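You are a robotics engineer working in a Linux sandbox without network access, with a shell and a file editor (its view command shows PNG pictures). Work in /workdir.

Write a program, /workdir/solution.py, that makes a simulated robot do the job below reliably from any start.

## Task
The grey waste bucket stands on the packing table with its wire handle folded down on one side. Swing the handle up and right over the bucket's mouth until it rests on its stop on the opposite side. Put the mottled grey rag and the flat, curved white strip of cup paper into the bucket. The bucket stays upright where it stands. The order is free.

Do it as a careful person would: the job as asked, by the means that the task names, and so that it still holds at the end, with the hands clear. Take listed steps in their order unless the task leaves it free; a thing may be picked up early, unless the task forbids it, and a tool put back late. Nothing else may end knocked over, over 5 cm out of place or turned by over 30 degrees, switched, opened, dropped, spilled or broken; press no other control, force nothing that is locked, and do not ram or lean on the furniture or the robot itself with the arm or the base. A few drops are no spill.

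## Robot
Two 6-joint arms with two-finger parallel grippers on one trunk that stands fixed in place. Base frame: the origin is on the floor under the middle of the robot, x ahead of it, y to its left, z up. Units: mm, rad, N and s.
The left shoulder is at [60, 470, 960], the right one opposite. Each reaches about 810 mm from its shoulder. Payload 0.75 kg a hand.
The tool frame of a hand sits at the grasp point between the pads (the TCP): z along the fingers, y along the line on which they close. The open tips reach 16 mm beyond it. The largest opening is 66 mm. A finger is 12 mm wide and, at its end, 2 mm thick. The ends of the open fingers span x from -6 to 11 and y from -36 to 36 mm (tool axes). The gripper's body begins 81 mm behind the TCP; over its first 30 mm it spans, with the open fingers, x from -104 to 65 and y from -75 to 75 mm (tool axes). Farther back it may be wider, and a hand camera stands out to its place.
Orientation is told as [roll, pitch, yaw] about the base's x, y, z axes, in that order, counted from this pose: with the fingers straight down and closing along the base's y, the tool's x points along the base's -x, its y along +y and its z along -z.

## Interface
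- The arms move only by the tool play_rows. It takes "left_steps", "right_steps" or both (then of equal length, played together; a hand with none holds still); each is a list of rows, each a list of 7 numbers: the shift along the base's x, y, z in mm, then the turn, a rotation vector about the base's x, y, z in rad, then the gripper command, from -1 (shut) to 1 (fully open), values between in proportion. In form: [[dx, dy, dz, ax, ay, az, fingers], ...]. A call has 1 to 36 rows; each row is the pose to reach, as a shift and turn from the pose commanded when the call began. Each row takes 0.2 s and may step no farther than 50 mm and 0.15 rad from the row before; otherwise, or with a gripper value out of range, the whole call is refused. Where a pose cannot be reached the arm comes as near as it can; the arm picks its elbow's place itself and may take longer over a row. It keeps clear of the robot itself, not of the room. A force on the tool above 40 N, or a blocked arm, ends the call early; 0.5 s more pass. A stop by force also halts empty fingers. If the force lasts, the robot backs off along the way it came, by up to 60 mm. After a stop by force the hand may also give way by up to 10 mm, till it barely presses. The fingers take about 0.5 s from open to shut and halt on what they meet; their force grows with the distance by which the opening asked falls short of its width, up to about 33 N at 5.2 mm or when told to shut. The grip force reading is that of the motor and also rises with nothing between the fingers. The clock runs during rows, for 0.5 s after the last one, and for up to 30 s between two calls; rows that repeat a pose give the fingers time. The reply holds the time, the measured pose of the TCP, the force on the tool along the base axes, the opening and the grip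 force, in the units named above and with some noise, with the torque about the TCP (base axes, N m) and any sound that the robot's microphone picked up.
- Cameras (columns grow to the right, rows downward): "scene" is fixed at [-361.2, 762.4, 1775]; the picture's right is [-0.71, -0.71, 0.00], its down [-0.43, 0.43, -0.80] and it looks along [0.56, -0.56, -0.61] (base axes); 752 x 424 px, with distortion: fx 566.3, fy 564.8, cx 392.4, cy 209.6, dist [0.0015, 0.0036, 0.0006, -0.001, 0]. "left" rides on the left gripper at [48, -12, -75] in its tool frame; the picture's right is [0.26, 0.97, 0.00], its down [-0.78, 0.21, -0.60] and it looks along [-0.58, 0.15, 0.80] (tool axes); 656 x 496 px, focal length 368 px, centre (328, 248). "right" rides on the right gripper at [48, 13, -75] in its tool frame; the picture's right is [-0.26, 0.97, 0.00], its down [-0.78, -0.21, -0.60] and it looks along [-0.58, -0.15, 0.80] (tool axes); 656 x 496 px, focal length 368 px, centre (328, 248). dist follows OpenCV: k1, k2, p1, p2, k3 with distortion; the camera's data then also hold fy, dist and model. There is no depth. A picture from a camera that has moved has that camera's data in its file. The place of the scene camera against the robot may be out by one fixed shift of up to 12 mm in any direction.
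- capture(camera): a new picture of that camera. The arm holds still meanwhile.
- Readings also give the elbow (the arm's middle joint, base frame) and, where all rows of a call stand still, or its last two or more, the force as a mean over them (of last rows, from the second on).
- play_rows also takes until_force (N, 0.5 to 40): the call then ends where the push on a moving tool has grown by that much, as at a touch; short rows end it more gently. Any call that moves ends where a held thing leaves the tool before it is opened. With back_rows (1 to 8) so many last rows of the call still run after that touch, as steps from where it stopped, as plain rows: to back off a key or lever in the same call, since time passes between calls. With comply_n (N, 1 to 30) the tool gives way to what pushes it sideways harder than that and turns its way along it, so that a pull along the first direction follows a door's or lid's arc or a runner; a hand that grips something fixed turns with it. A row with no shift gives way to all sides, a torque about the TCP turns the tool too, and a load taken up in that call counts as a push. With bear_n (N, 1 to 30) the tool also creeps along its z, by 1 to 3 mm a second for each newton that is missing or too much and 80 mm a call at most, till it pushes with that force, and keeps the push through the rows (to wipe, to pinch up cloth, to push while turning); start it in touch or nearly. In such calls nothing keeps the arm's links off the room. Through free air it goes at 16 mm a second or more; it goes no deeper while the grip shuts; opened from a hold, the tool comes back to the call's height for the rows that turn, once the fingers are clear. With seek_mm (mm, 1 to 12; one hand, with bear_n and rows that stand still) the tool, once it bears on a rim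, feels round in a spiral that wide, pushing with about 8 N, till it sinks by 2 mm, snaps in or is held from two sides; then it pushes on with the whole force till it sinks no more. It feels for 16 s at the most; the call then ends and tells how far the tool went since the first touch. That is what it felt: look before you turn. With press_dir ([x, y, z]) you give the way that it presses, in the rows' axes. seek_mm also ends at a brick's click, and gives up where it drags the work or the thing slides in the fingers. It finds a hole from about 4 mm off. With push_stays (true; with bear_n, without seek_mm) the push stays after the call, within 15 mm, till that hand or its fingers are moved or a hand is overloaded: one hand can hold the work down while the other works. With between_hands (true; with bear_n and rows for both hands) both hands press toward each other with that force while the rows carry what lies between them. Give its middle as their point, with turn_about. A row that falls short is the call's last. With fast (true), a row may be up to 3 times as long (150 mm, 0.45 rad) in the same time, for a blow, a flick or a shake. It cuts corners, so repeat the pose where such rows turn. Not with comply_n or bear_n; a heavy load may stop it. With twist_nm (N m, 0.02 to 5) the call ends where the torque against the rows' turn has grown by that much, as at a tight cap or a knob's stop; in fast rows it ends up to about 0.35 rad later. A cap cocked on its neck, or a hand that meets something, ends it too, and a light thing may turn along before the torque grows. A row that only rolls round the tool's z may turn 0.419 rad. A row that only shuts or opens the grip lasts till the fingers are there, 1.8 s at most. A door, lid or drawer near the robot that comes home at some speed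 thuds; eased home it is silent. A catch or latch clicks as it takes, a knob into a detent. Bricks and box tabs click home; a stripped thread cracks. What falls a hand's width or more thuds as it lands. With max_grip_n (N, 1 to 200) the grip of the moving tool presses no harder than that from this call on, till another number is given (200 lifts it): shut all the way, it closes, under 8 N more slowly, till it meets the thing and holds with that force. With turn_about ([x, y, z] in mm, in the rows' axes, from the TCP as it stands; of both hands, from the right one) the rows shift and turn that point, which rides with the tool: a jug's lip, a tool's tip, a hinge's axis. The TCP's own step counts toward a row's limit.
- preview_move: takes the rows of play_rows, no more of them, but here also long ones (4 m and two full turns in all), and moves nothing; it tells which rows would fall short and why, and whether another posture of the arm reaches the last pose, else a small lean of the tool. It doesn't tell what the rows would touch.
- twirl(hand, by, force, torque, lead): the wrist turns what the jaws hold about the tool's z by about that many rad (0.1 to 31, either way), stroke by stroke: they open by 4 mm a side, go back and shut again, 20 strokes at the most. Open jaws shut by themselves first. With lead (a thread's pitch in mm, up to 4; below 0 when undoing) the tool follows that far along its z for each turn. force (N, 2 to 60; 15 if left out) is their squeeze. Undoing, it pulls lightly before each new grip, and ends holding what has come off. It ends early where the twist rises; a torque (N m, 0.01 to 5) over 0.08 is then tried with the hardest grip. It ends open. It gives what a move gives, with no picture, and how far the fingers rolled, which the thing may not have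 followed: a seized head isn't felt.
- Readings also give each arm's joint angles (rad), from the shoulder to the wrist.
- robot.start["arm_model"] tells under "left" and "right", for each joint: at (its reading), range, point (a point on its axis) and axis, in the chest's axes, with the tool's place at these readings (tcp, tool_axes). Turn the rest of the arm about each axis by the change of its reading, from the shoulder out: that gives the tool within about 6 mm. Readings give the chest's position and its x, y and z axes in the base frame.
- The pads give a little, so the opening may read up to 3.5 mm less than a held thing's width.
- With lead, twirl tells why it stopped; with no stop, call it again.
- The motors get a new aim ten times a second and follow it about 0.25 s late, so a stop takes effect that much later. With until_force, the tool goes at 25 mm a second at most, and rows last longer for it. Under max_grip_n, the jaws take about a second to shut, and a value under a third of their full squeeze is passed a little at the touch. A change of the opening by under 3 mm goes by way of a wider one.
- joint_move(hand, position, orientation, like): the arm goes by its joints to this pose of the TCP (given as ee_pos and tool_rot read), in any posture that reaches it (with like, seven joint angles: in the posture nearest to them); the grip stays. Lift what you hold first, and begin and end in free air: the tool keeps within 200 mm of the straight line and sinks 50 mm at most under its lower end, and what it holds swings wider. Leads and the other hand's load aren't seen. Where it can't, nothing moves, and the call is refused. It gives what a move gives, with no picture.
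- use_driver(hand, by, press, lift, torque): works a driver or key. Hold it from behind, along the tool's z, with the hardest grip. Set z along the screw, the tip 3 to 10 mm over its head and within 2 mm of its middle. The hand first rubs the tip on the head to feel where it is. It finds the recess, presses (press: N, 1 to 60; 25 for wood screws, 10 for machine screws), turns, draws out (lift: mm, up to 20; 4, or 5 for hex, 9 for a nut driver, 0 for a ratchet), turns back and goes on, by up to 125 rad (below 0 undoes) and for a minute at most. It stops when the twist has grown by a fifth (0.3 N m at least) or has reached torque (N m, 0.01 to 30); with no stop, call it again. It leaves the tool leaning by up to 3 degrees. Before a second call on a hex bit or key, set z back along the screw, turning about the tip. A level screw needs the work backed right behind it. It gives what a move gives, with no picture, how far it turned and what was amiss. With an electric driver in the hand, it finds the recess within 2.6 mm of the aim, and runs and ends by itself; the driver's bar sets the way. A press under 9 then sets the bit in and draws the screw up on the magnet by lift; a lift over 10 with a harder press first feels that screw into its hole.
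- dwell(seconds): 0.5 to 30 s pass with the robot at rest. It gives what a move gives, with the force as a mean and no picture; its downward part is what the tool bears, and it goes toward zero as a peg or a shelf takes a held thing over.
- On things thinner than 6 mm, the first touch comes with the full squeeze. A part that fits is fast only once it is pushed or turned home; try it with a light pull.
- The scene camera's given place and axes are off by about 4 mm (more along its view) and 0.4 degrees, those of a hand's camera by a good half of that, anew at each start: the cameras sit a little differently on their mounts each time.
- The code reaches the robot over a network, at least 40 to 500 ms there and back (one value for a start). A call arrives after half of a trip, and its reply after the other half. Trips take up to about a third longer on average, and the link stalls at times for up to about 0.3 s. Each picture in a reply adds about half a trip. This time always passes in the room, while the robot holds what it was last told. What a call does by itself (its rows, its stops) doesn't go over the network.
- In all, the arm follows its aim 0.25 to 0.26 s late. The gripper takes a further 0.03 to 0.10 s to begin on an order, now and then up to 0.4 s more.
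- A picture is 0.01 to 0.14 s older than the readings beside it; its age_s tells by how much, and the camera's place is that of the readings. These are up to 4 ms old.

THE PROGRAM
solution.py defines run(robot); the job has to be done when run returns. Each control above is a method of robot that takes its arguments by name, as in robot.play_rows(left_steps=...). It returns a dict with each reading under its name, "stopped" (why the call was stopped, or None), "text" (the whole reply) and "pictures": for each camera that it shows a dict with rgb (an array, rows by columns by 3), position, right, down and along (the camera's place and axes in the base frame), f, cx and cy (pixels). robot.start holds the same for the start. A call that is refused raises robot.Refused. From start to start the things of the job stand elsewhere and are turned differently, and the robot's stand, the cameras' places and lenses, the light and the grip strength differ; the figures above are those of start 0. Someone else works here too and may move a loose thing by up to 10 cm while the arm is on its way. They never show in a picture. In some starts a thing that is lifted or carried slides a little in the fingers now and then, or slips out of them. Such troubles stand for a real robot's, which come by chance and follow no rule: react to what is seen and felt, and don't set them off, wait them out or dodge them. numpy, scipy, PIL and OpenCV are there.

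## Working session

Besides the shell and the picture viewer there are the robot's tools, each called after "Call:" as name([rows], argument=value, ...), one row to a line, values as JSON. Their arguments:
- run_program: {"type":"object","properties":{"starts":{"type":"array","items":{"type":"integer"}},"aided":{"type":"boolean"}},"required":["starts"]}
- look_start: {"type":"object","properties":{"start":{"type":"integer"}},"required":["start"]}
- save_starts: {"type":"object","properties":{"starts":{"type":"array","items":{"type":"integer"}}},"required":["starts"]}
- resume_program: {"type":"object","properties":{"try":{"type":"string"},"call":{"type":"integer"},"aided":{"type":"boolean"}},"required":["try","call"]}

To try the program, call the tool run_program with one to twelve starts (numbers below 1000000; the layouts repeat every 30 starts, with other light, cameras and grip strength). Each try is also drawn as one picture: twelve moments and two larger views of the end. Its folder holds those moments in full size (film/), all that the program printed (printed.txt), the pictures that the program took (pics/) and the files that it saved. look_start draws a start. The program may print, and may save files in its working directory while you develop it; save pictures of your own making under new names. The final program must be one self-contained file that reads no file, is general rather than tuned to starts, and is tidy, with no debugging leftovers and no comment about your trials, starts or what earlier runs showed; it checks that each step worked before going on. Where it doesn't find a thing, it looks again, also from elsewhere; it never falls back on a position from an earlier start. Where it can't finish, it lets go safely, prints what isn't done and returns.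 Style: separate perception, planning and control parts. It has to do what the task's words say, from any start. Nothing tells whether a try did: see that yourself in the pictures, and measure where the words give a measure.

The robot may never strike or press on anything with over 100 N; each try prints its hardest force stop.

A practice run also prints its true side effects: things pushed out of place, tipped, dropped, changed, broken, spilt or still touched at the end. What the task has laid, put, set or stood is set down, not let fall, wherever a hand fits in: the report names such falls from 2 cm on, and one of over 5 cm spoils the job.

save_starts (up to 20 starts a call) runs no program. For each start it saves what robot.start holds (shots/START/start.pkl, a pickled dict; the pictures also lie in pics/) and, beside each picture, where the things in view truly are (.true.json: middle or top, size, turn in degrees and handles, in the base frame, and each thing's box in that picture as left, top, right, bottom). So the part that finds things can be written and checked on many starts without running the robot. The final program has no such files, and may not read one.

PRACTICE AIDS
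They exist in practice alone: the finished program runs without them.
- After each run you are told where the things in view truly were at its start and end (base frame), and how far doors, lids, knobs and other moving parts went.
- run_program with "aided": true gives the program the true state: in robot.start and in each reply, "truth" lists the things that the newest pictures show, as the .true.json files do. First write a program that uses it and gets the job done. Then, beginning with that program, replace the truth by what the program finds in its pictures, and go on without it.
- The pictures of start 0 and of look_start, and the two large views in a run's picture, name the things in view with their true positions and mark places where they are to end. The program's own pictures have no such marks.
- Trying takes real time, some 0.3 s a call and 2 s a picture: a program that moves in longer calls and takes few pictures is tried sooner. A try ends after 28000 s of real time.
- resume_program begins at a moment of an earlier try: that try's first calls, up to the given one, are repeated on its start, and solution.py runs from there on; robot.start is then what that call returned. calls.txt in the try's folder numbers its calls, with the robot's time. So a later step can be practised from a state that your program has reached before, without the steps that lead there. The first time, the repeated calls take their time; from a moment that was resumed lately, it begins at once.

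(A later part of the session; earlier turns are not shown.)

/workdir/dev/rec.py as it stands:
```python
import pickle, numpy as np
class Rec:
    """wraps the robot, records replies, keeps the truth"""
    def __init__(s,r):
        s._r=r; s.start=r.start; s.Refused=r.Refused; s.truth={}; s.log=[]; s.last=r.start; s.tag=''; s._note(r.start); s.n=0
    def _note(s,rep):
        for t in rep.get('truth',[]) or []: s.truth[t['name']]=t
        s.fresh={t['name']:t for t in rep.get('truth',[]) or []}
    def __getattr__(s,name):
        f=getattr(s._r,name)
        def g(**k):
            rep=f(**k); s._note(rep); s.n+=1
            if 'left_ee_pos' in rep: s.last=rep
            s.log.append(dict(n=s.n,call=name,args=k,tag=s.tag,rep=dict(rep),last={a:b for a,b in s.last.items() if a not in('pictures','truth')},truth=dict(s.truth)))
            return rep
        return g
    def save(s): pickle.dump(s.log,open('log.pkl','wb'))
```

```bash
cd /workdir && ls dev dev/parts runs && wc -l dev/parts/* && cat dev/build.sh dev/drive.py && cat dev/parts/a_base.py
```

```text
dev:
__pycache__
build.sh
crop.py
data.py
drive.py
exp1.py
exp2.py
exp3.py
fit0.py
fit1.pkl
fit1.py
fit2.py
fit3.pkl
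fit3.py
fit4.pkl
fit4.py
fit5.py
fit6.pkl
fit6.py
geo.py
hull.py
kin.py
lib0.py
mont.py
mover.py
ov.py
parts
plan0.py
plan1.py
plan2.py
rec.py
sheet.py
sol.py
t1.py
t10.py
t11.py
t12.py
t13.py
t14.py
t15.py
t16.py
t2.py
t3.py
t4.py
t5.pkl
t5.py
t6.py
t7.py
t8.py
t9.py
tips.py

dev/parts:
a_base.py
b_see.py
c_swing.py
d_arm.py
e_job.py

runs:
003_start1
004_start1
004_start10
004_start6
004_start8
005_start1
005_start2
005_start4
006_start1
006_start2
006_start7
007_start1
007_start2
007_start3
007_start4
008_start30
008_start35
008_start36
008_start37
008_start39
008_start41
008_start42
008_start43
008_start44
008_start45
008_start46
008_start47
009_start1
009_start2
  209 dev/parts/a_base.py
  451 dev/parts/b_see.py
  272 dev/parts/c_swing.py
  155 dev/parts/d_arm.py
  220 dev/parts/e_job.py
 1307 total
#!/bin/bash
cd /workdir/dev; python3 - <<'P'
import glob
open('/workdir/dev/sol.py','w').write('\n\n'.join(open(f).read() for f in sorted(glob.glob('/workdir/dev/parts/*.py'))))
P
"""practice wrapper: logs calls and notes; the truth is only written beside the notes"""
import sol, numpy as np, traceback
from rec import Rec
np.set_printoptions(precision=1,suppress=True,linewidth=170)
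def run(robot):
    robot=Rec(robot); out=open('o.txt','w')
    def note(*a,B=None,snap=None):
        if snap is not None: robot.tag=str(a[0]).strip(); robot.capture(camera=snap.side); robot.tag=''
        s=''; b=robot.truth.get('waste bucket')
        if b and (B is not None or snap is not None):
            s=' T %s %s/%s h%.0f'%(b['centre'][:2],b['yaw'],b['tilt'],90-robot.truth.get('waste bucket handle',{}).get('now',np.nan))
            if B is not None: s+=' err %s %.1f'%(B.p-[*b['centre'][:2],995],(np.degrees(np.arctan2(B.R[1,0],B.R[0,0]))+90-b['yaw']+180)%360-180)
        elif B is not None: s=' B %s %.1f'%(B.p,np.degrees(np.arctan2(B.R[1,0],B.R[0,0]))+90)
        print(robot.n,'%.0fs'%robot.last['time'],*a,s,file=out,flush=True)
    sol.note=note; sol.print=lambda *a:(print(*a),note('PRINT',*a))
    try: sol.run(robot)
    except Exception: print(traceback.format_exc()[-700:]); note(traceback.format_exc())
    finally: robot.save()
"""Swing the waste bucket's handle over, then put the rag and the paper strip in.

Units are mm and rad, in the robot's base frame unless a name says otherwise.
The file has four parts: models, perception, planning and control.
"""
import itertools
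from collections import namedtuple

import cv2
import numpy as np
from scipy import ndimage
from scipy.optimize import least_squares
from scipy.signal import fftconvolve
from scipy.spatial.transform import Rotation

# =============================================================================
# Models: geometry, the robot, the things of the job
# =============================================================================

X, Y, Z = np.eye(3)
DOWN = np.diag([-1.0, 1.0, -1.0])        # tool axes at roll = pitch = yaw = 0


def unit(v):
    return np.asarray(v, float) / np.linalg.norm(v)


def turn(vector):
    return Rotation.from_rotvec(vector).as_matrix()


def turn_vector(matrix):
    return Rotation.from_matrix(matrix).as_rotvec()


def about_z(angle):
    c, s = np.cos(angle), np.sin(angle)
    return np.array([[c, -s, 0], [s, c, 0], [0, 0, 1]])


def about_y(angle):
    c, s = np.cos(angle), np.sin(angle)
    return np.array([[c, 0, s], [0, 1, 0], [-s, 0, c]])


def level(angle):
    """The horizontal unit vector with this heading."""
    return np.array([np.cos(angle), np.sin(angle), 0.0])


def wrap(angle):
    return (angle + np.pi) % (2 * np.pi) - np.pi


def axes_from(z, y):
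    """Axes with this z, and with y as near to the given one as it can be."""
    z = unit(z)
    y = unit(y - z * np.dot(y, z))
    return np.column_stack([np.cross(y, z), y, z])


class Pose(namedtuple("Pose", "p R")):
    """A frame: its origin, and its axes as the columns of R."""

    def place(self, points):
        return self.p + np.asarray(points, float) @ self.R.T

    def local(self, points):
        return (np.asarray(points, float) - self.p) @ self.R

    def __matmul__(self, other):
        return Pose(self.place(other.p), self.R @ other.R)

    def inverse(self):
        return Pose(-self.p @ self.R, self.R.T)

    def shifted(self, shift):
        return Pose(self.p + shift, self.R)

    def spun(self, angle):
        """The frame after a turn about its own z."""
        return Pose(self.p, self.R @ about_z(angle))

    def toward(self, other, share):
        return Pose(self.p + share * (other.p - self.p),
                    turn(share * turn_vector(other.R @ self.R.T)) @ self.R)

    def line_to(self, other, step=15.0, angle=0.08):
        """Evenly spaced poses from here (left out) to the other pose."""
        need = max(np.linalg.norm(other.p - self.p) / step,
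                   np.linalg.norm(turn_vector(other.R @ self.R.T)) / angle)
        count = max(1, int(np.ceil(need)))
        return [self.toward(other, k / count) for k in range(1, count + 1)]


# ---- the arms ---------------------------------------------------------------

SIDES = ("left", "right")
SHOULDER = {"left": np.array([60.0, 470, 960]), "right": np.array([60.0, -470, 960])}
JOINT_SIGN = {"left": np.array([-1, 1, 1, -1, 1, -1]), "right": np.ones(6)}
UPPER_ARM, FOREARM, WRIST_TO_TCP, ELBOW_BEND = 305.9, 300.0, 200.0, 0.1974
JOINT_LOW = np.array([-3.054, -1.815, 0.035, -3.054, -1.8326, -3.054])
JOINT_HIGH = np.array([3.054, 1.2217, 3.1067, 3.054, 2.199, 3.054])
REST = np.array([0.0, -0.335, 1.585, 0.0, 1.9, 0.0])
FULL_OPENING = 66.0
TIP_Z, TIP_X = 16.0, (-4.0, 9.0)         # the edge of a fingertip in tool axes
# Each hand's camera, and its line of sight through the wide gap between the fingers, in tool axes.
EYE = {"left": np.array([48.0, -12.5, -75]), "right": np.array([48.0, 12.5, -75])}
GAZE = {"left": unit([-0.70, 0.185, 0.69]), "right": unit([-0.70, -0.185, 0.69])}


def arm_chain(side, q):
    """Elbow, wrist and tool pose at these joint angles."""
    heading = about_z(q[0])
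    elbow = SHOULDER[side] + heading @ about_y(q[1] + ELBOW_BEND)[:, 2] * UPPER_ARM
    forearm = heading @ about_y(q[1] + q[2])
    wrist = elbow + forearm[:, 2] * FOREARM
    axes = forearm @ about_z(q[3]) @ about_y(q[4]) @ about_z(q[5])
    return elbow, wrist, Pose(wrist + axes[:, 2] * WRIST_TO_TCP, axes)


def tool_pose(side, q):
    return arm_chain(side, q)[2]


def postures(side, pose):
    """The joint angles (none, one or two sets) that put the tool at this pose."""
    reach = pose.p - pose.R[:, 2] * WRIST_TO_TCP - SHOULDER[side]
    length = np.linalg.norm(reach)
    if not 60 < length < UPPER_ARM + FOREARM:
        return []
    heading = np.arctan2(reach[1], reach[0])
    slope = np.arctan2(np.hypot(*reach[:2]), reach[2])
    excess = UPPER_ARM ** 2 - FOREARM ** 2
    upper = slope - np.arccos((length ** 2 + excess) / (2 * UPPER_ARM * length))
    fore = slope + np.arccos((length ** 2 - excess) / (2 * FOREARM * length))
    rest = (about_z(heading) @ about_y(fore)).T @ pose.R
    bend = np.arccos(np.clip(rest[2, 2], -1, 1))
    first, last = np.arctan2(rest[1, 2], rest[0, 2]), np.arctan2(rest[2, 1], -rest[2, 0])
    wrists = (first, bend, last), (wrap(first + np.pi), -bend, wrap(last + np.pi))
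    found = [np.array([heading, upper - ELBOW_BEND, fore - upper + ELBOW_BEND, *w]) for w in wrists]
    return [q for q in found if joint_room(q) > 0]


def joint_room(q):
    return min((q - JOINT_LOW).min(), (JOINT_HIGH - q).min())


def box_points(x, y, z, counts):
    return np.array(list(itertools.product(*(np.linspace(*span, n) for span, n in zip((x, y, z), counts)))))


HAND_BODY = np.vstack([
    box_points((-28, 28), (-77, 77), (-102, -60), (3, 7, 2)),       # finger rail
    box_points((-108, -60), (-23, 23), (-125, -80), (3, 3, 2)),     # bracket
    box_points((45, 65), (-24, 24), (-92, -70), (2, 3, 2)),         # camera
    box_points((-33, 33), (-35, 35), (-225, -110), (3, 3, 5))])     # wrist


def finger_points(opening):
    """Points on the two wedge-shaped fingers, in tool axes."""
    points = []
    for share in np.linspace(0, 1, 5):
        for x in (TIP_X[0] - 12 * share, TIP_X[1] + 16 * share):
            for y in (opening / 2, opening / 2 + 2 + 25 * share):
                points += [(x, sign * y, TIP_Z - 71 * share) for sign in (-1, 1)]
    return np.array(points)


# ---- the table and the things on it -----------------------------------------

TABLE_Z = 750.0
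TABLE_SPAN = ((150.0, 700.0), (-620.0, 620.0))       # the part of it that the arms serve
PLATFORM_EDGE, PLATFORM_TOP = 160.0, 900.0           # the robot's platform overhangs the table

# The paper's frame lies in the middle of the strip: x runs along it, y away from the centre of its arc.
PAPER_RADIUS, PAPER_WIDTH, PAPER_ARC = 196.0, 56.0, np.radians(44)
PAPER_AREA, RAG_AREA = PAPER_RADIUS * PAPER_ARC * PAPER_WIDTH, 140.0 ** 2

# The bucket's frame lies in the middle of the handle's hinge line: z is up, y
# runs along that line and x points to the side where the handle starts.
HINGE_Z = 995.0
RIM_TOP, RIM_OUTER, RIM_INNER = 21.0, 140.0, 131.0
# Circles of the bucket that show as edges, as (radius, height).
CREST, LIP, LEDGE, FLOOR = (136.2, 20.7), (140.0, 16.0), (135.3, 11.5), (101.5, -241.0)
SPOUT_REACH, SPOUT_WIDTH = 9.5, 0.26                 # a bulge of the rim, square to the hinge line
WIRE_RADIUS, WIRE_THICKNESS = 145.6, 4.0
GRIP_LENGTH, GRIP_RADIUS = 90.0, 10.5                # the white roller in the middle of the wire
HANDLE_REACH = WIRE_RADIUS + GRIP_RADIUS
FIRST_STOP, LAST_STOP = np.radians(-3), np.radians(183)  # the handle's swing on its two stops


def paper_point(angle, outward=0.0):
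    """A point of the strip, by its angle along the arc and its distance from the middle line."""
    angle, radius = np.broadcast_arrays(angle, PAPER_RADIUS + np.asarray(outward))
    return np.stack([radius * np.sin(angle), radius * np.cos(angle) - PAPER_RADIUS, 0 * angle], -1)


def handle_point(swing, along):
    """A point of the wire; swing counts from the starting side, along from the hinge at -y."""
    out = WIRE_RADIUS * np.sin(along)
    return np.stack([out * np.cos(swing), -WIRE_RADIUS * np.cos(along), out * np.sin(swing)], -1)


def circle(radius, height, bearings, spout=None):
    """Points on a circle of the bucket, which bulges at the spout's bearing if that is given."""
    if spout is not None:
        radius = radius + SPOUT_REACH * np.exp(-(wrap(bearings - spout) / SPOUT_WIDTH) ** 2)
    return np.stack([radius * np.cos(bearings), radius * np.sin(bearings), np.full_like(bearings, height)], -1)
```

```bash
cd /workdir && cat dev/parts/b_see.py
```

```text
# =============================================================================
# Perception
# =============================================================================

# What the open fingers hide of the left hand's picture; the right one is its mirror image.
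FINGER_OUTLINES = ([(0, 145), (211, 134), (209, 165), (10, 496), (0, 496)],
                   [(458, 197), (656, 315), (656, 496), (497, 496), (446, 220)])


class View:
    """A picture together with its camera."""

    def __init__(self, picture, side=None):
        self.side = side
        self.rgb = np.asarray(picture["rgb"])[..., :3].astype(np.float32)
        self.frame = Pose(np.array(picture["position"], float),
                          np.column_stack([picture["right"], picture["down"], picture["along"]]))
        self.focal = np.array([picture["f"], picture.get("fy") or picture["f"]], float)
        self.centre = np.array([picture["cx"], picture["cy"]], float)
        self.dist = np.array(picture["dist"], float) if picture.get("dist") is not None else None
        self.free = np.ones(self.rgb.shape[:2], np.uint8)
        if side:
            cv2.fillPoly(self.free, [np.array(outline) for outline in FINGER_OUTLINES], 0)
            self.free = cv2.erode(self.free, np.ones((23, 23), np.uint8))[:, ::1 if side == "left" else -1]
        self.free[:3] = self.free[-3:] = self.free[:, :3] = self.free[:, -3:] = 0
        self._blurred = ndimage.gaussian_filter(np.log(self.rgb.mean(2) + 12), 0.8)

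    def blank(self, points):
        """Ignore the part of the picture that a convex thing with these points covers."""
        local = self.frame.local(points)
        outline = self.pixels(local[local[:, 2] > 15]).astype(np.int32)
        if len(outline):
            self.free = cv2.fillConvexPoly(self.free.copy(), cv2.convexHull(outline), 0)

    def pixels(self, local):
        """Where points, given in the camera's frame, lie in the picture."""
        flat = local[..., :2] / np.maximum(local[..., 2:], 1.0)
        if self.dist is not None:
            k1, k2, p1, p2, k3 = self.dist
            x, y = flat[..., 0], flat[..., 1]
            r = np.minimum(x * x + y * y, 2.0)
            gain = 1 + r * (k1 + r * (k2 + r * k3))
            flat = np.stack([x * gain + 2 * p1 * x * y + p2 * (r + 2 * x * x),
                             y * gain + 2 * p2 * x * y + p1 * (r + 2 * y * y)], -1)
        return flat * self.focal + self.centre

    def project(self, points):
        return self.pixels(self.frame.local(points))

    def shows(self, pixels):
        rows, columns = self.free.shape
        return self.free[np.clip(pixels[..., 1], 0, rows - 1).astype(int),
                         np.clip(pixels[..., 0], 0, columns - 1).astype(int)] > 0

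    def colours(self, points):
        """The log colours at these points, and whether the picture shows them."""
        local = self.frame.local(points)
        pixels = self.pixels(local).astype(np.float32)
        shown = self.shows(pixels) & (local[..., 2] > 1)
        return np.log(cv2.remap(self.rgb, pixels, None, cv2.INTER_LINEAR) + 4), shown

    def brightness(self, pixels):
        """Log brightness at these places, so that differences are contrasts."""
        return ndimage.map_coordinates(self._blurred, [pixels[..., 1], pixels[..., 0]], order=1, mode="nearest")


# ---- fitting a model to the edges in a picture ------------------------------
# A mark is a short piece of an expected edge or bright line. Its sign is +1 if
# the picture gets brighter toward tangent x (direction to the camera), -1 if it
# gets darker, and 0 for a bright line of the given width.

Marks = namedtuple("Marks", "points tangents signs widths")
PROFILE_STEP = 0.5


def marks_on(curve, where, sign=0, width=0.0):
    points = curve(where)
    tangents = curve(where + 1e-3) - points
    return Marks(points, tangents / np.linalg.norm(tangents, axis=-1, keepdims=True),
                 np.full(len(points), sign), np.full(len(points), width))


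def joined(*groups):
    return Marks(*(np.concatenate(field) for field in zip(*groups)))


def chosen(marks, keep):
    return Marks(*(field[keep] for field in marks))


def profiles(view, marks, pose, reach):
    """For each mark: its place, its normal, and how well each spot along that normal suits it."""
    points = pose.place(marks.points)
    place = view.project(points)
    along = view.project(points + marks.tangents @ pose.R.T) - place
    normal = along[:, ::-1] * [-1, 1] / (np.linalg.norm(along, axis=1, keepdims=True) + 1e-9)
    half = marks.widths / 2 * view.focal[0] / np.linalg.norm(points - view.frame.p, axis=1)
    offsets = np.arange(-reach, reach + 0.1, PROFILE_STEP)

    def sample(shift):
        spots = place[:, None] + (offsets + np.reshape(shift, (-1, 1)))[..., None] * normal[:, None]
        return view.brightness(spots)

    before, after = sample(-half - 1.3), sample(half + 1.3)
    middle = (sample(-half / 2) + sample(0.0) + sample(half / 2)) / 3
    signs = marks.signs[:, None]
    contrast = np.where(signs == 0, middle - (before + after) / 2 - np.abs(after - before) / 4, signs * (after - before))
    peak = (contrast >= np.roll(contrast, 1, 1)) & (contrast > np.roll(contrast, -1, 1)) & (contrast > 0)
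    peak[:, [0, -1]] = False
    shown = view.shows(place[:, None] + offsets[:, None] * normal[:, None])
    return place, normal, np.tanh(contrast / 0.2) ** 2 * peak * shown


def widened(suits, blur):
    spread = np.arange(-int(2 * blur / PROFILE_STEP), int(2 * blur / PROFILE_STEP) + 1) * PROFILE_STEP / blur
    return np.maximum(ndimage.grey_dilation(suits, structure=-0.25 * spread[None] ** 2, mode="constant"), 0)


def agreement(view, marks, pose, blur=1.2):
    """For each mark that the picture can show, how well it is borne out there (0 to 1)."""
    place, _, suits = profiles(view, marks, pose, np.ceil(2 * blur) + 1)
    suits = widened(suits, blur)
    return suits[view.shows(place), suits.shape[1] // 2]


def nudged(pose, change, pivot):
    """The pose after a turn about the pivot (change[:3]) and a shift (change[3:])."""
    return Pose(pivot + turn(change[:3]) @ (pose.p - pivot) + change[3:], turn(change[:3]) @ pose.R)


def fit_pose(view, model, guess, pivot, spread, seed=0):
    """Search round the guess for the pose at which the model's marks suit the picture best.

    model(pose) gives the marks that can be seen at that pose. Spread holds the
    expected errors of the guess: three turns about the pivot, then three shifts.
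    """
    rng = np.random.default_rng(seed)
    found, width = np.zeros(6), 1.0
    for _ in range(3):
        pose = nudged(guess, found * spread, pivot)
        marks = model(pose)
        marks = chosen(marks, view.shows(view.project(pose.place(marks.points))))
        if len(marks.points) < 12:
            return pose, 0.0
        place = view.project(pose.place(marks.points))
        slopes = np.array([view.project(nudged(guess, (found + 0.01 * axis) * spread, pivot).place(marks.points))
                           - place for axis in np.eye(6)]) / 0.01
        reach = np.ceil(np.clip(1.6 * width * np.median(np.linalg.norm(slopes, axis=(0, 2))) + 5, 7, 60))
        _, normal, suits = profiles(view, marks, pose, reach)
        slopes = (slopes * normal).sum(-1)
        trials = found + width * rng.normal(size=(2500, 6))
        trials[0] = found
        for blur in np.geomspace(max(reach / 7, 1.2), 0.8, 9):
            table = np.pad(widened(suits, blur), ((0, 0), (1, 1)))
            spots = np.clip(np.rint(((trials - found) @ slopes + reach) / PROFILE_STEP) + 1, 0, table.shape[1] - 1)
            merit = table[np.arange(len(table)), spots.astype(int)].sum(1) - 0.6 * (trials ** 2).sum(1)
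            order = np.argsort(-merit)[:60]
            best = trials[order]
            pick = rng.integers(0, len(best), (3, 900))
            trials = np.vstack([best, best[pick[0]] + 0.5 * (best[pick[1]] - best[pick[2]])
                                + 0.006 * rng.normal(size=(900, 6))])
        found, width = best[0], width / 3
    return nudged(guess, found * spread, pivot), merit[order[0]]


def best_fit(view, model, guess, pivot, spread, tries=2):
    """The best of some searches, and how well the picture bears it out (0 to 1)."""
    pose, _ = max((fit_pose(view, model, guess, pivot, spread, seed) for seed in range(tries)), key=lambda fit: fit[1])
    scores = agreement(view, model(pose), pose)
    return pose, scores.sum() / max(len(scores), 30)


def doubt(angle, shift):
    """A spread for fit_pose."""
    return np.array([angle] * 3 + [shift] * 3, float)


# ---- the robot's own errors -------------------------------------------------

def fingertip_marks():
    """The outline of the two open fingertips against a brighter background, in tool axes."""
    outline = np.array([(14.2, 41.2, -5.5), (9.0, 35, 16.5), (9.0, 33, 16.5), (-0.7, 33, 16.5), (-4.7, 33, -5.5)])
    groups = []
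    for sign, first in itertools.product((-1, 1), (0, 2, 3)):
        a, b = outline[first:first + 2] * [1, sign, 1]
        groups.append(marks_on(lambda t: a + t[:, None] * (b - a), np.linspace(0.15, 0.85, 8), sign))
    return joined(*groups)


class Calibration:
    """What an arm has learned from its pictures about the errors of its readings."""

    OFFSET_SPREAD = np.array([0.02, 0.02, 0.02, 0.05, 0.04, 0.04])

    def __init__(self, side):
        self.side = side
        self.offsets = np.zeros(6)               # true joint angles less their readings
        self.fingers, self.sightings = [], []

    def note_fingers(self, picture, tool):
        """Learn how the camera sits on the hand from where the open fingers show."""
        view, marks = View(picture), fingertip_marks()
        seen, merit = fit_pose(view, lambda pose: marks, tool, view.frame.p, doubt(0.002, 2.0))
        if merit > 0.5 * len(marks.points):
            self.fingers.append(tool.local(seen.p))

    def finger_shift(self):
        return np.median(self.fingers, axis=0) if self.fingers else np.zeros(3)

    def note_level(self, angles, seen, height):
        """Learn the offsets from a level frame of known height, seen in tool axes at these readings."""
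        self.sightings = self.sightings[-11:] + [(angles, seen, height)]

        def misfit(offsets):
            rows = [offsets / self.OFFSET_SPREAD]
            for q, local, z in self.sightings:
                frame = tool_pose(self.side, q + offsets) @ local
                distance = np.linalg.norm(local.p - EYE[self.side])
                rows.append(np.r_[frame.R[:2, 2] / 0.007, (frame.p[2] - z) / (0.5 + 0.012 * distance)])
            return np.concatenate(rows)

        self.offsets = least_squares(misfit, self.offsets, loss="soft_l1", f_scale=2.0, x_scale=0.01).x


# ---- the bucket -------------------------------------------------------------

AROUND = np.radians(np.arange(-180, 180, 3.0))
GOOD_FIT = 0.52


def hidden_by_bucket(points, eye):
    """Which points outside the bucket it hides from the eye; all in the bucket's frame."""
    line = points[:, None] + np.linspace(0, 1, 40)[:, None] ** 2 * (eye - points)[:, None]
    wall = np.interp(line[..., 2], (FLOOR[1], 10, LIP[1], RIM_TOP), (FLOOR[0], 134, LIP[0], CREST[0]))
    return ((np.hypot(line[..., 0], line[..., 1]) < wall) & (line[..., 2] < RIM_TOP)).any(1)


def sight_radius(points, eye, height):
    """How far from the bucket's axis the lines of sight through the points pass at this height."""
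    at = points + ((height - points[..., 2]) / (eye[2] - points[..., 2]))[..., None] * (eye - points)
    return np.hypot(at[..., 0], at[..., 1])


def body_marks(eye, spout):
    """The edges of the bucket's body that the eye can see."""
    outward = circle(1, 0, AROUND) @ eye - CREST[0]
    slope = np.degrees(np.arctan2(eye[2] - CREST[1], outward))     # under 90: seen from outside
    floor = marks_on(lambda a: circle(*FLOOR, a), AROUND[::2], -1)
    return joined(marks_on(lambda a: circle(*CREST, a, spout), AROUND, +1),
                  marks_on(lambda a: circle(*LIP, a, spout), AROUND[slope < 70], -1),
                  marks_on(lambda a: circle(*LEDGE, a, spout), AROUND[slope > 120], -1),
                  chosen(floor, sight_radius(floor.points, eye, RIM_TOP) < RIM_INNER - 3))


def handle_marks(eye, swing):
    """The wire and the roller's outline, where the bucket neither hides them nor shows like edges."""
    middle = handle_point(swing, np.pi / 2)
    across = GRIP_RADIUS * unit(np.cross(Y, eye - middle))
    spots = np.linspace(-0.4, 0.4, 12) * GRIP_LENGTH
    marks = joined(marks_on(lambda a: handle_point(swing, a), np.radians(np.r_[10:68:2.5, 112.5:171:2.5]),
                            0, WIRE_THICKNESS),
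                   marks_on(lambda t: middle + across + t[:, None] * Y, spots, -1),
                   marks_on(lambda t: middle - across + t[:, None] * Y, spots, +1))
    radii = np.array([sight_radius(marks.points, eye, height) for height in (LEDGE[1], RIM_TOP)])
    on_rim = (radii.max(0) > RIM_INNER - 2) & (radii.min(0) < RIM_OUTER + 2.5)
    return chosen(marks, ~on_rim & ~hidden_by_bucket(marks.points, eye))


def fit_bucket(view, guess, spout, spread, swing=None, pivot=None):
    """The bucket's pose near the guess, and how sure it is. A handle at a known swing helps."""
    def model(pose):
        eye = pose.local(view.frame.p)
        body = body_marks(eye, spout)
        return body if swing is None else joined(body, handle_marks(eye, swing))

    return best_fit(view, model, guess, view.frame.p if pivot is None else pivot, spread)


def plane_grid(spans, height, cell):
    """Points on a level plane, as rows of equal x."""
    x, y = np.meshgrid(*(np.arange(*span, cell) for span in spans), indexing="ij")
    return np.stack([x, y, np.full_like(x, height)], -1)


def rim_candidates(view, count=3, cell=2.5):
    """The places where a view from above shows a ring of edges of the rim's size."""
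    grid = plane_grid(((50, 850), (-450, 550)), HINGE_Z + RIM_TOP, cell)
    colours, shown = view.colours(grid)
    dx, dy = np.gradient(ndimage.gaussian_filter(colours.mean(2), 0.7))
    size = np.hypot(dx, dy)
    edges = ((dx + 1j * dy) / (size + 1e-6)) ** 2 * np.tanh(size / 0.04) * ndimage.binary_erosion(shown, iterations=2)
    span = np.arange(-64, 65) * cell
    spoke = span[:, None] + 1j * span
    ring = np.exp(-((np.abs(spoke) - CREST[0]) / 7) ** 2 - 2j * np.angle(spoke))
    votes = fftconvolve(edges, ring, mode="same").real
    peaks = np.argwhere(votes == ndimage.maximum_filter(votes, 9))
    peaks = peaks[np.argsort(-votes[tuple(peaks.T)])[:count]]
    return [Pose(grid[tuple(peak)] - RIM_TOP * Z, np.eye(3)) for peak in peaks]


def search_bucket(view):
    """The pose of the bucket's body in a view from above, turned anyhow about its axis, or None."""
    pose, sure = max((fit_bucket(view, guess, None, doubt(0.035, 6), pivot=guess.p) for guess in rim_candidates(view)),
                     key=lambda fit: fit[1])
    return pose if sure > GOOD_FIT else None


def find_spout(view, body):
    """The body's pose turned so that the spout lies at -x, and how sure that is (up to 1).

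    The rim is unrolled; its edges run straight there, except on the spout's flanks.
    """
    bearings, radii = np.radians(np.arange(360.0)), np.arange(126, 144, 0.5)
    colours, shown = view.colours(body.place([circle(r, CREST[1], bearings) for r in radii]))
    edges = ndimage.gaussian_filter(colours.mean(2), (1.2, 0.7), order=(1, 0), mode=("nearest", "wrap"))
    outward, along = np.gradient(edges, radii, np.degrees(bearings))
    slope = np.clip(-(along * outward).sum(0) / ((outward ** 2).sum(0) + 1e-5), -0.8, 0.8)
    expected = np.gradient(np.linalg.norm(circle(CREST[0], 0, bearings, np.pi), axis=1))
    fits = [(shown.all(0) * (slope ** 2 - (slope - np.roll(expected, k)) ** 2)).sum() for k in range(360)]
    return body.spun(bearings[np.argmax(fits)]), max(fits) / (expected ** 2).sum()


def handle_support(view, bucket, swing):
    """How well the view bears out a handle at this swing (0 to 1)."""
    scores = agreement(view, handle_marks(bucket.local(view.frame.p), swing), bucket, 2.0)
    return scores.sum() / max(len(scores), 16)


# ---- the rag and the paper --------------------------------------------------

CELL = 2.0


def disc(radius):
    size = 2 * int(radius / CELL) + 1
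    return cv2.getStructuringElement(cv2.MORPH_ELLIPSE, (size, size))


def patches(mask, least_area):
    labels, count = ndimage.label(mask)
    sizes = np.bincount(labels.ravel(), minlength=count + 1) * CELL ** 2
    return [labels == k for k in np.argsort(-sizes) if k and sizes[k] >= least_area]


def tints(colours):
    """How cyan and how green log colours are."""
    red, green, blue = np.moveaxis(colours, -1, 0)
    return np.stack([(green + blue) / 2 - red, green - (red + blue) / 2], -1)


class TableMap:
    """What a view shows of the table round a spot, as if from straight above."""

    def __init__(self, view, bucket, spot, bare_tint=None):
        self.view = view
        spans = [(max(low, middle - 320), min(high, middle + 320)) for (low, high), middle in zip(TABLE_SPAN, spot)]
        self.points = plane_grid(spans, TABLE_Z, CELL)
        colours, self.shown = view.colours(self.points)
        self.shown &= ~self.covered(view.frame.p, bucket)
        self.light = colours.mean(2)
        self.grain = np.abs(ndimage.gaussian_filter(self.light, 1.2) - ndimage.gaussian_filter(self.light, 4))
        tint = tints(ndimage.gaussian_filter(colours, (1.5, 1.5, 0)))
        if bare_tint is None:
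            bare_tint = np.median(tint[self.shown], axis=0) if self.shown.any() else np.zeros(2)
        self.bare_tint, self.tint = bare_tint, tint - bare_tint
        smooth = ndimage.gaussian_filter(self.light, 0.7)
        darkest = cv2.erode(np.where(self.shown, smooth, 9), disc(42))
        self.whiteness = (smooth - cv2.dilate(darkest * self.shown, disc(42))) * self.shown

    def cells(self, points):
        """The (row, column) under each point, as floats."""
        return (np.asarray(points)[..., :2] - self.points[0, 0, :2]) / CELL

    def covered(self, eye, bucket):
        """The cells that the bucket or the platform hides from the eye."""
        def cast(points):
            return eye + (points - eye) * ((eye[2] - TABLE_Z) / np.maximum(eye[2] - points[..., 2:], 30))

        outline = bucket.place(np.vstack([circle(WIRE_RADIUS + 12, 0, AROUND), circle(RIM_OUTER, RIM_TOP, AROUND),
                                          circle(FLOOR[0] + 8, TABLE_Z - HINGE_Z, AROUND)]))
        mask = np.zeros(self.points.shape[:2], np.uint8)
        cv2.fillConvexPoly(mask, cv2.convexHull(self.cells(cast(outline))[:, ::-1].astype(np.int32)), 1)
        return (mask > 0) | (self.points[..., 0] < cast(np.array([PLATFORM_EDGE, 0, PLATFORM_TOP]))[0])

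    def rag_coloured(self):
        cyan, green = np.moveaxis(self.tint, -1, 0)
        return self.shown & (cyan > 0.03) & (cyan < 0.14) & (cyan + 3 * green > 0.05)

    def clutter_distance(self, thing):
        """For each cell, how far away the nearest cup or tool is; the thing's own cells do not count."""
        other = (self.whiteness > 0.5) | (self.tint[..., 0] > 0.2)
        other &= self.shown & ~cv2.dilate(thing.astype(np.uint8), disc(8)).astype(bool)
        other = cv2.morphologyEx(other.astype(np.uint8), cv2.MORPH_OPEN, disc(7))
        return np.minimum(cv2.distanceTransform(1 - other, cv2.DIST_L2, 5) * CELL, 500)


Lying = namedtuple("Lying", "table mask pose")       # a thing as it was found on the table


def find_rag(table):
    """The largest mottled, bluish patch, or None."""
    mask = cv2.morphologyEx(table.rag_coloured().astype(np.uint8), cv2.MORPH_CLOSE, disc(5))
    for patch in patches(cv2.morphologyEx(mask, cv2.MORPH_OPEN, disc(9)), 0.15 * RAG_AREA):
        inner = ndimage.binary_erosion(patch, iterations=3)
        if patch.sum() * CELL ** 2 < 1.6 * RAG_AREA and np.median(table.grain[inner]) > 0.018:
            return Lying(table, patch, Pose(table.points[patch].mean(0), np.eye(3)))
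    return None


def recheck_rag(view, bucket, rag, spot):
    """The rag's pose if it still lies under the spot, else None."""
    table = TableMap(view, bucket, spot, rag.table.bare_tint)
    near = table.shown & (np.linalg.norm(table.points[..., :2] - spot[:2], axis=-1) < 28)
    return rag.pose if near.sum() < 40 or table.rag_coloured()[near].mean() > 0.45 else None


def paper_marks():
    angles, across = np.linspace(-0.47, 0.47, 26) * PAPER_ARC, np.linspace(-0.4, 0.4, 10) * PAPER_WIDTH
    return joined(*(marks for sign in (-1, 1) for marks in (
        marks_on(lambda a: paper_point(a, sign * PAPER_WIDTH / 2), angles, sign),
        marks_on(lambda t: paper_point(sign * PAPER_ARC / 2, t), across, -sign))))


def fit_paper(view, guess, shift):
    """The pose of the flat strip near the guess, or None."""
    marks = paper_marks()
    pose, sure = best_fit(view, lambda _: marks, guess, guess.p, np.array([0.012, 0.012, 0.05, shift, shift, 4]))
    return Pose(pose.p, axes_from(Z, pose.R[:, 1])) if sure > 0.6 else None


def find_paper(table):
    """A smooth white patch with the outline of the strip, or None."""
    for threshold in (0.5, 0.35, 0.22):
        mask = cv2.morphologyEx((table.whiteness > threshold).astype(np.uint8), cv2.MORPH_OPEN, disc(7))
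        for patch in patches(mask, 0.55 * PAPER_AREA):
            if patch.sum() * CELL ** 2 > 1.5 * PAPER_AREA:
                continue
            points = table.points[patch]
            middle = points.mean(0)
            along, across, _ = np.linalg.svd(points - middle, full_matrices=False)[2]
            bow = np.polyfit((points - middle) @ along, (points - middle) @ across, 2)[0]
            axes = axes_from(Z, -np.sign(bow) * across)
            pose = fit_paper(table.view, Pose(middle + 3.5 * axes[:, 1], axes), 6)
            if pose is not None:
                return Lying(table, patch, pose)
    return None


def recheck_paper(view, bucket, paper, spot):
    """The strip's pose if it still lies about where it lay, else None."""
    return fit_paper(view, paper.pose, 5) or fit_paper(view, paper.pose, 14)
```

```bash
cd /workdir && cat dev/parts/c_swing.py
```

```text
# =============================================================================
# Planning
# =============================================================================

# ---- free moves -------------------------------------------------------------

CLUTTER_TOP = 905.0                      # cup stacks and the robot's own platform end below this
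SEALER_CORNER, SEALER_TOP = (440.0, 235.0), 995.0    # the sealer's lever stands beyond this x and y


HAND = np.vstack([HAND_BODY, finger_points(FULL_OPENING)])


def arm_points(side, q):
    """Points on the hand and on the underside of the forearm."""
    elbow, wrist, tool = arm_chain(side, q)
    return np.vstack([tool.place(HAND), np.linspace(elbow, wrist, 8) - 40 * Z])


def room_to_bucket(points, bucket, top_radius=HANDLE_REACH):
    """How far the points stay from the bucket, taken as solid."""
    local = bucket.local(points)
    radius = np.interp(local[..., 2], (TABLE_Z - HINGE_Z, -50, -25), (FLOOR[0] + 2, RIM_INNER, top_radius))
    return np.maximum(np.hypot(local[..., 0], local[..., 1]) - radius, local[..., 2] - RIM_TOP).min(-1)


def room_to_wall(points, bucket):
    """How far the points stay from the hollow bucket's wall, floor and handle."""
    local = bucket.local(points)
    radius, height = np.hypot(local[:, 0], local[:, 1]), local[:, 2]
    inner = np.interp(height, (FLOOR[1], 0), (FLOOR[0], RIM_INNER - 4))
    return min(np.max([inner - radius, radius - HANDLE_REACH, height - RIM_TOP], axis=0).min(), height.min() - FLOOR[1])


def room_to_sealer(points):
    return np.max([SEALER_CORNER[0] - points[:, 0], SEALER_CORNER[1] - points[:, 1],
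                   points[:, 2] - SEALER_TOP], axis=0).min()


def room_in_air(side, q, bucket):
    points = arm_points(side, q)
    if bucket is None:
        return points[:, 2].min() - HINGE_Z - RIM_TOP
    return min(room_to_bucket(points, bucket), room_to_sealer(points),
               points[:, 2].min() - CLUTTER_TOP)


def route(side, start, goal, bucket):
    """Postures that lead from start to goal through free air, or None."""
    need = min(25.0, room_in_air(side, start, bucket) - 3, room_in_air(side, goal, bucket) - 3)

    def free(a, b):
        steps = np.linspace(a, b, 3 + int(np.abs(b - a).max() / 0.08))
        return all(room_in_air(side, q, bucket) > need for q in steps)

    if free(start, goal):
        return [goal]
    rng = np.random.default_rng(0)
    for attempt in range(400):
        via = (start + goal) / 2 + rng.normal(size=6) * (0.1 + attempt / 300) - [0, 0.25, 0, 0, 0, 0]
        if joint_room(via) > 0.1 and abs(via[4]) > 0.2 and room_in_air(side, via, bucket) > 25 \
                and free(start, via) and free(via, goal):
            return [via, goal]
    return None


def nearest_posture(side, pose, near):
    return min(postures(side, pose), key=lambda q: np.abs(q - near).max(), default=None)


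def track(side, poses, q):
    """The postures through these poses from q on, or None if the arm cannot follow them."""
    path = []
    for pose in poses:
        following = nearest_posture(side, pose, q)
        if following is None or np.abs(following - q).max() > 0.9:
            return None
        q = following
        path.append(q)


def ease(path):
    """How far a path stays from joint limits, a straight wrist and a straight elbow."""
    return min(min(map(joint_room, path)), np.abs(path[:, 4]).min() - 0.1, path[:, 2].min() - 0.4)


def plan_look(side, spot, distance, bucket, near, tried=(), steepness=1.0):
    """A posture from which the hand's camera looks down on the spot, unlike those tried; or None."""
    away = spot - SHOULDER[side]
    heading = np.arctan2(away[1], away[0])
    frame, found = axes_from(GAZE[side], Y).T, []
    for lean, roll in itertools.product(np.arange(0, 0.85, 0.07), np.arange(0, 6.2, np.pi / 10)):
        sight = np.sin(lean) * level(heading) - np.cos(lean) * Z
        axes = axes_from(sight, level(heading + roll)) @ frame
        for q in postures(side, Pose(spot - distance * sight - axes @ EYE[side], axes)):
            if q[4] > 0 and ease(q[None]) > 0.15 and room_in_air(side, q, bucket) > 45:
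                likeness = sum(max(0, 1.1 - np.abs(q - other).max()) for other in tried)
                found.append((steepness * lean + 0.03 * np.abs(q - near).sum() + likeness, q))
    return min(found, key=lambda choice: choice[0])[1] if found else None


# ---- the swing of the handle ------------------------------------------------
# The open fingers serve as a loose fork round the wire, so that the arm cannot
# drag the light bucket. The lower pad is a ramp that slopes down to the wall.

RAMP = np.radians(26)
# Stations of the lower fingertip, as (radius, height) in the bucket's frame.
HOVER, CLOSE_BY = (190, 60), (170, -8)
UNDER_WIRE = ((147, -35), (144, -27), (142, -19))
PAST_RIM = ((141, -13), (141, -7), (141, -1), (141, 5), (141, 11), (140.5, 17), (139.5, 23), (135, 29))
DOWN_TO_STOP = ((120, 43), (129, 36), (138, 29), (147, 25), (165, 27))
CARRY = np.radians(np.r_[24:70:2, 70:139:3])


class Scoop:
    """Tool poses, in the bucket's frame, that bring the lower fingertip under the wire."""

    def __init__(self, bearing, heading, lower, ramp):
        self.out = level(bearing)
        self.slant = abs(wrap(heading - bearing - np.pi))
        normal = np.cos(ramp) * Z - np.sin(ramp) * self.out
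        forward = level(heading) - Z * (level(heading) @ normal) / normal[2]
        self.axes = axes_from(forward, -lower * normal)
        self.tip = np.array([TIP_X[0], lower * FULL_OPENING / 2, TIP_Z])    # its innermost corner

    def spot(self, radius, height):
        return self.out * radius + Z * height

    def pose(self, radius, height):
        return Pose(self.spot(radius, height) - self.axes @ self.tip, self.axes)


class Swing:
    """One way of cranking the handle over: the tool points along the hinge line, its camera outermost."""

    def __init__(self, hinge, along, veer, ramp):
        self.hinge, self.along = hinge, along               # hinge: the sign of its y
        headings = -hinge * np.pi / 2 + np.array(veer)
        self.lift = Scoop(hinge * (np.pi / 2 - along[0]), headings[0], -hinge, RAMP)
        self.land = Scoop(hinge * (np.pi / 2 + along[1]), headings[1], hinge, ramp)
        self.upright = axes_from(np.cos(0.55) * level(headings.mean()) - np.sin(0.55) * Z, -hinge * X)

    def carry(self, swing):
        """The tool pose and the opening with the handle at this swing.

        The wire is let deep into the fork only as its weight comes off the pad.
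        """
        def by_angle(degrees, values):
            return np.interp(np.degrees(swing), degrees, values)

        along = by_angle((70, 110), self.along)
        wire = handle_point(swing, along if self.hinge < 0 else np.pi - along)
        end = self.lift if swing < np.pi / 2 else self.land
        axes = Pose(wire, self.upright).toward(Pose(wire, end.axes), by_angle((42, 90, 138), (1, 0, 1))).R
        opening = by_angle((45, 75, 110, 135), (FULL_OPENING, 34, 34, FULL_OPENING))
        inward = unit(axes[:, 1] * (wire @ axes[:, 1]) - wire)
        depth = by_angle((21, 45, 60, 85, 105, 138), (8.5, 13, 17, 28, 28, 21))
        across = -self.hinge * (opening / 2 - 2) * by_angle((70, 110), (1, -1))
        return Pose(wire + depth * inward - axes @ [TIP_X[0], across, TIP_Z], axes), opening

    def outline(self):
        return ([self.lift.pose(*s) for s in (HOVER, CLOSE_BY, UNDER_WIRE[0], PAST_RIM[2], PAST_RIM[-1])]
                + [self.carry(s)[0] for s in np.radians(np.arange(42, 139, 12))]
                + [self.land.pose(*s) for s in (DOWN_TO_STOP[1], DOWN_TO_STOP[-1], HOVER)])


def plan_swings(bucket):
    """Feasible (side, swing, first posture) choices, the best first."""
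    found = []
    veers = [v for v in itertools.product(np.radians(np.arange(-32, 33, 8)), repeat=2) if abs(v[0] - v[1]) < 0.5]
    alongs = np.radians([(40, 40), (52, 40), (40, 52), (52, 52)])
    for hinge, along, veer, ramp in itertools.product((-1, 1), alongs, veers, (RAMP, 1.5 * RAMP)):
        swing = Swing(hinge, along, veer, ramp)
        if swing.lift.slant > np.radians(61) or swing.land.slant > np.radians(69):
            continue
        poses = [bucket @ pose for pose in swing.outline()]
        body = np.vstack([pose.place(HAND_BODY) for pose in poses])
        room = room_to_bucket(body, bucket, RIM_OUTER)
        if room < 14 or room_to_sealer(body) < 0:
            continue
        for side in SIDES:
            for q in postures(side, poses[0]):
                path = track(side, poses, q)
                if path is not None:
                    merit = (min(ease(path), 0.3) + 0.005 * min(room, 26) - 0.12 * swing.lift.slant
                             - 0.04 * swing.land.slant - 0.05 * abs(veer[0] - veer[1]) + 0.15 * along.sum())
                    found.append((merit, side, swing, q))
    return [choice[1:] for choice in sorted(found, key=lambda choice: -choice[0])]


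# ---- picking from the table -------------------------------------------------
# A hold is (spot on the table, heading of the line on which the fingers close, cost).

APPROACH = 185.0                         # the hand comes in and leaves along its fingers by this much


def rag_holds(rag):
    depth = cv2.distanceTransform(ndimage.binary_fill_holes(rag.mask).astype(np.uint8), cv2.DIST_L2, 5) * CELL
    spots = rag.table.points[::6, ::6][depth[::6, ::6] >= min(30, 0.6 * depth.max())]
    return [(spot, heading, 0.35 * np.linalg.norm(spot - rag.pose.p))
            for spot in spots for heading in np.arange(0, 6.2, np.pi / 8)]


def paper_holds(paper):
    """The fingers must close across the strip, where they catch its edges and fold it."""
    across = np.arctan2(paper.pose.R[1, 1], paper.pose.R[0, 1])
    return [(paper.pose.place(paper_point(angle)), across - angle + flip, 0.35 * PAPER_RADIUS * abs(angle))
            for angle in np.linspace(-0.24, 0.24, 9) for flip in (0, np.pi)]


def backed(pose, distance):
    return pose.shifted(-distance * pose.R[:, 2])


def plan_pick(side, holds, lying, bucket):
    """The tool pose, tips on the table, that keeps farthest from all else; with the posture above it. Or None."""
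    clutter = lying.table.clutter_distance(lying.mask)
    swept = np.vstack([HAND - [0, 0, back] for back in (0, 60, 120)])
    choices = []
    for (spot, heading, cost), tilt in itertools.product(holds, (0, -0.22, 0.22, -0.45, 0.45)):
        axes = about_z(heading - np.pi / 2) @ about_y(tilt) @ DOWN
        lowest = max(TIP_X, key=lambda x: -x * axes[2, 0]) if tilt else np.mean(TIP_X)
        pose = Pose(spot - axes @ [lowest, 0, TIP_Z], axes)
        points = pose.place(swept)
        low = points[points[:, 2] < CLUTTER_TOP + 15]
        room = min(ndimage.map_coordinates(clutter, lying.table.cells(low).T, order=0, mode="nearest").min(),
                   low[:, 0].min() - PLATFORM_EDGE, room_to_bucket(points, bucket), room_to_sealer(points) + 15)
        if room > 12:
            choices.append((min(room, 50) - cost - 45 * abs(tilt) + 3 * axes[1, 1], pose))
    for _, pose in sorted(choices, key=lambda choice: -choice[0]):
        for q in postures(side, backed(pose, APPROACH)):
            path = track(side, [backed(pose, back) for back in (APPROACH, 90, 0)], q)
            if q[4] > 0 and path is not None and ease(path) > 0.12 and room_in_air(side, q, bucket) > 10:
                return pose, q
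    return None


# ---- laying a thing into the bucket -----------------------------------------

def room_inside(side, q, bucket):
    elbow, wrist, tool = arm_chain(side, q)
    return min(room_to_wall(tool.place(HAND), bucket), room_to_wall(np.linspace(elbow, wrist, 12), bucket) - 38)


def plan_stow(side, bucket, near, hang, stray):
    """Tool poses from above the mouth down to the deepest safe one, with the first posture; or None.

    The thing hangs down by hang, and may be let go up to stray off the bucket's axis.
    """
    away = bucket.p - SHOULDER[side]
    heading = np.arctan2(away[1], away[0])
    entry_height, found = RIM_TOP + hang + 15, []
    for tilt, roll, short in itertools.product(np.arange(0, 1.1, 0.13), np.arange(-2.8, 2.9, 0.35),
                                               np.linspace(-0.6, 1, 5) * stray):
        axes = about_z(heading) @ about_y(-tilt) @ DOWN @ about_z(roll)
        if abs(axes[2, 1]) > 0.55:                       # the thing would stay on the lower finger
            continue
        entry = Pose(bucket.p + entry_height * Z - stray * level(heading), axes)
        q = nearest_posture(side, entry, near)
        if q is None or q[4] < 0 or ease(q[None]) < 0.1:
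            continue
        poses, last = [entry], q
        for height in np.arange(RIM_TOP + 60, FLOOR[1] + 0.6 * hang, -12):
            pose = Pose(bucket.p + height * Z - short * level(heading), axes)
            last = nearest_posture(side, pose, last)
            if last is None or ease(last[None]) < 0.1 or room_inside(side, last, bucket) < 24:
                break
            poses.append(pose)
        if len(poses) > 1:
            found.append((poses[-1].p[2] + 0.3 * abs(short) + 25 * tilt + 4 * np.abs(q - near).sum(), poses, q))
    return min(found, key=lambda choice: choice[0])[1:] if found else None
```

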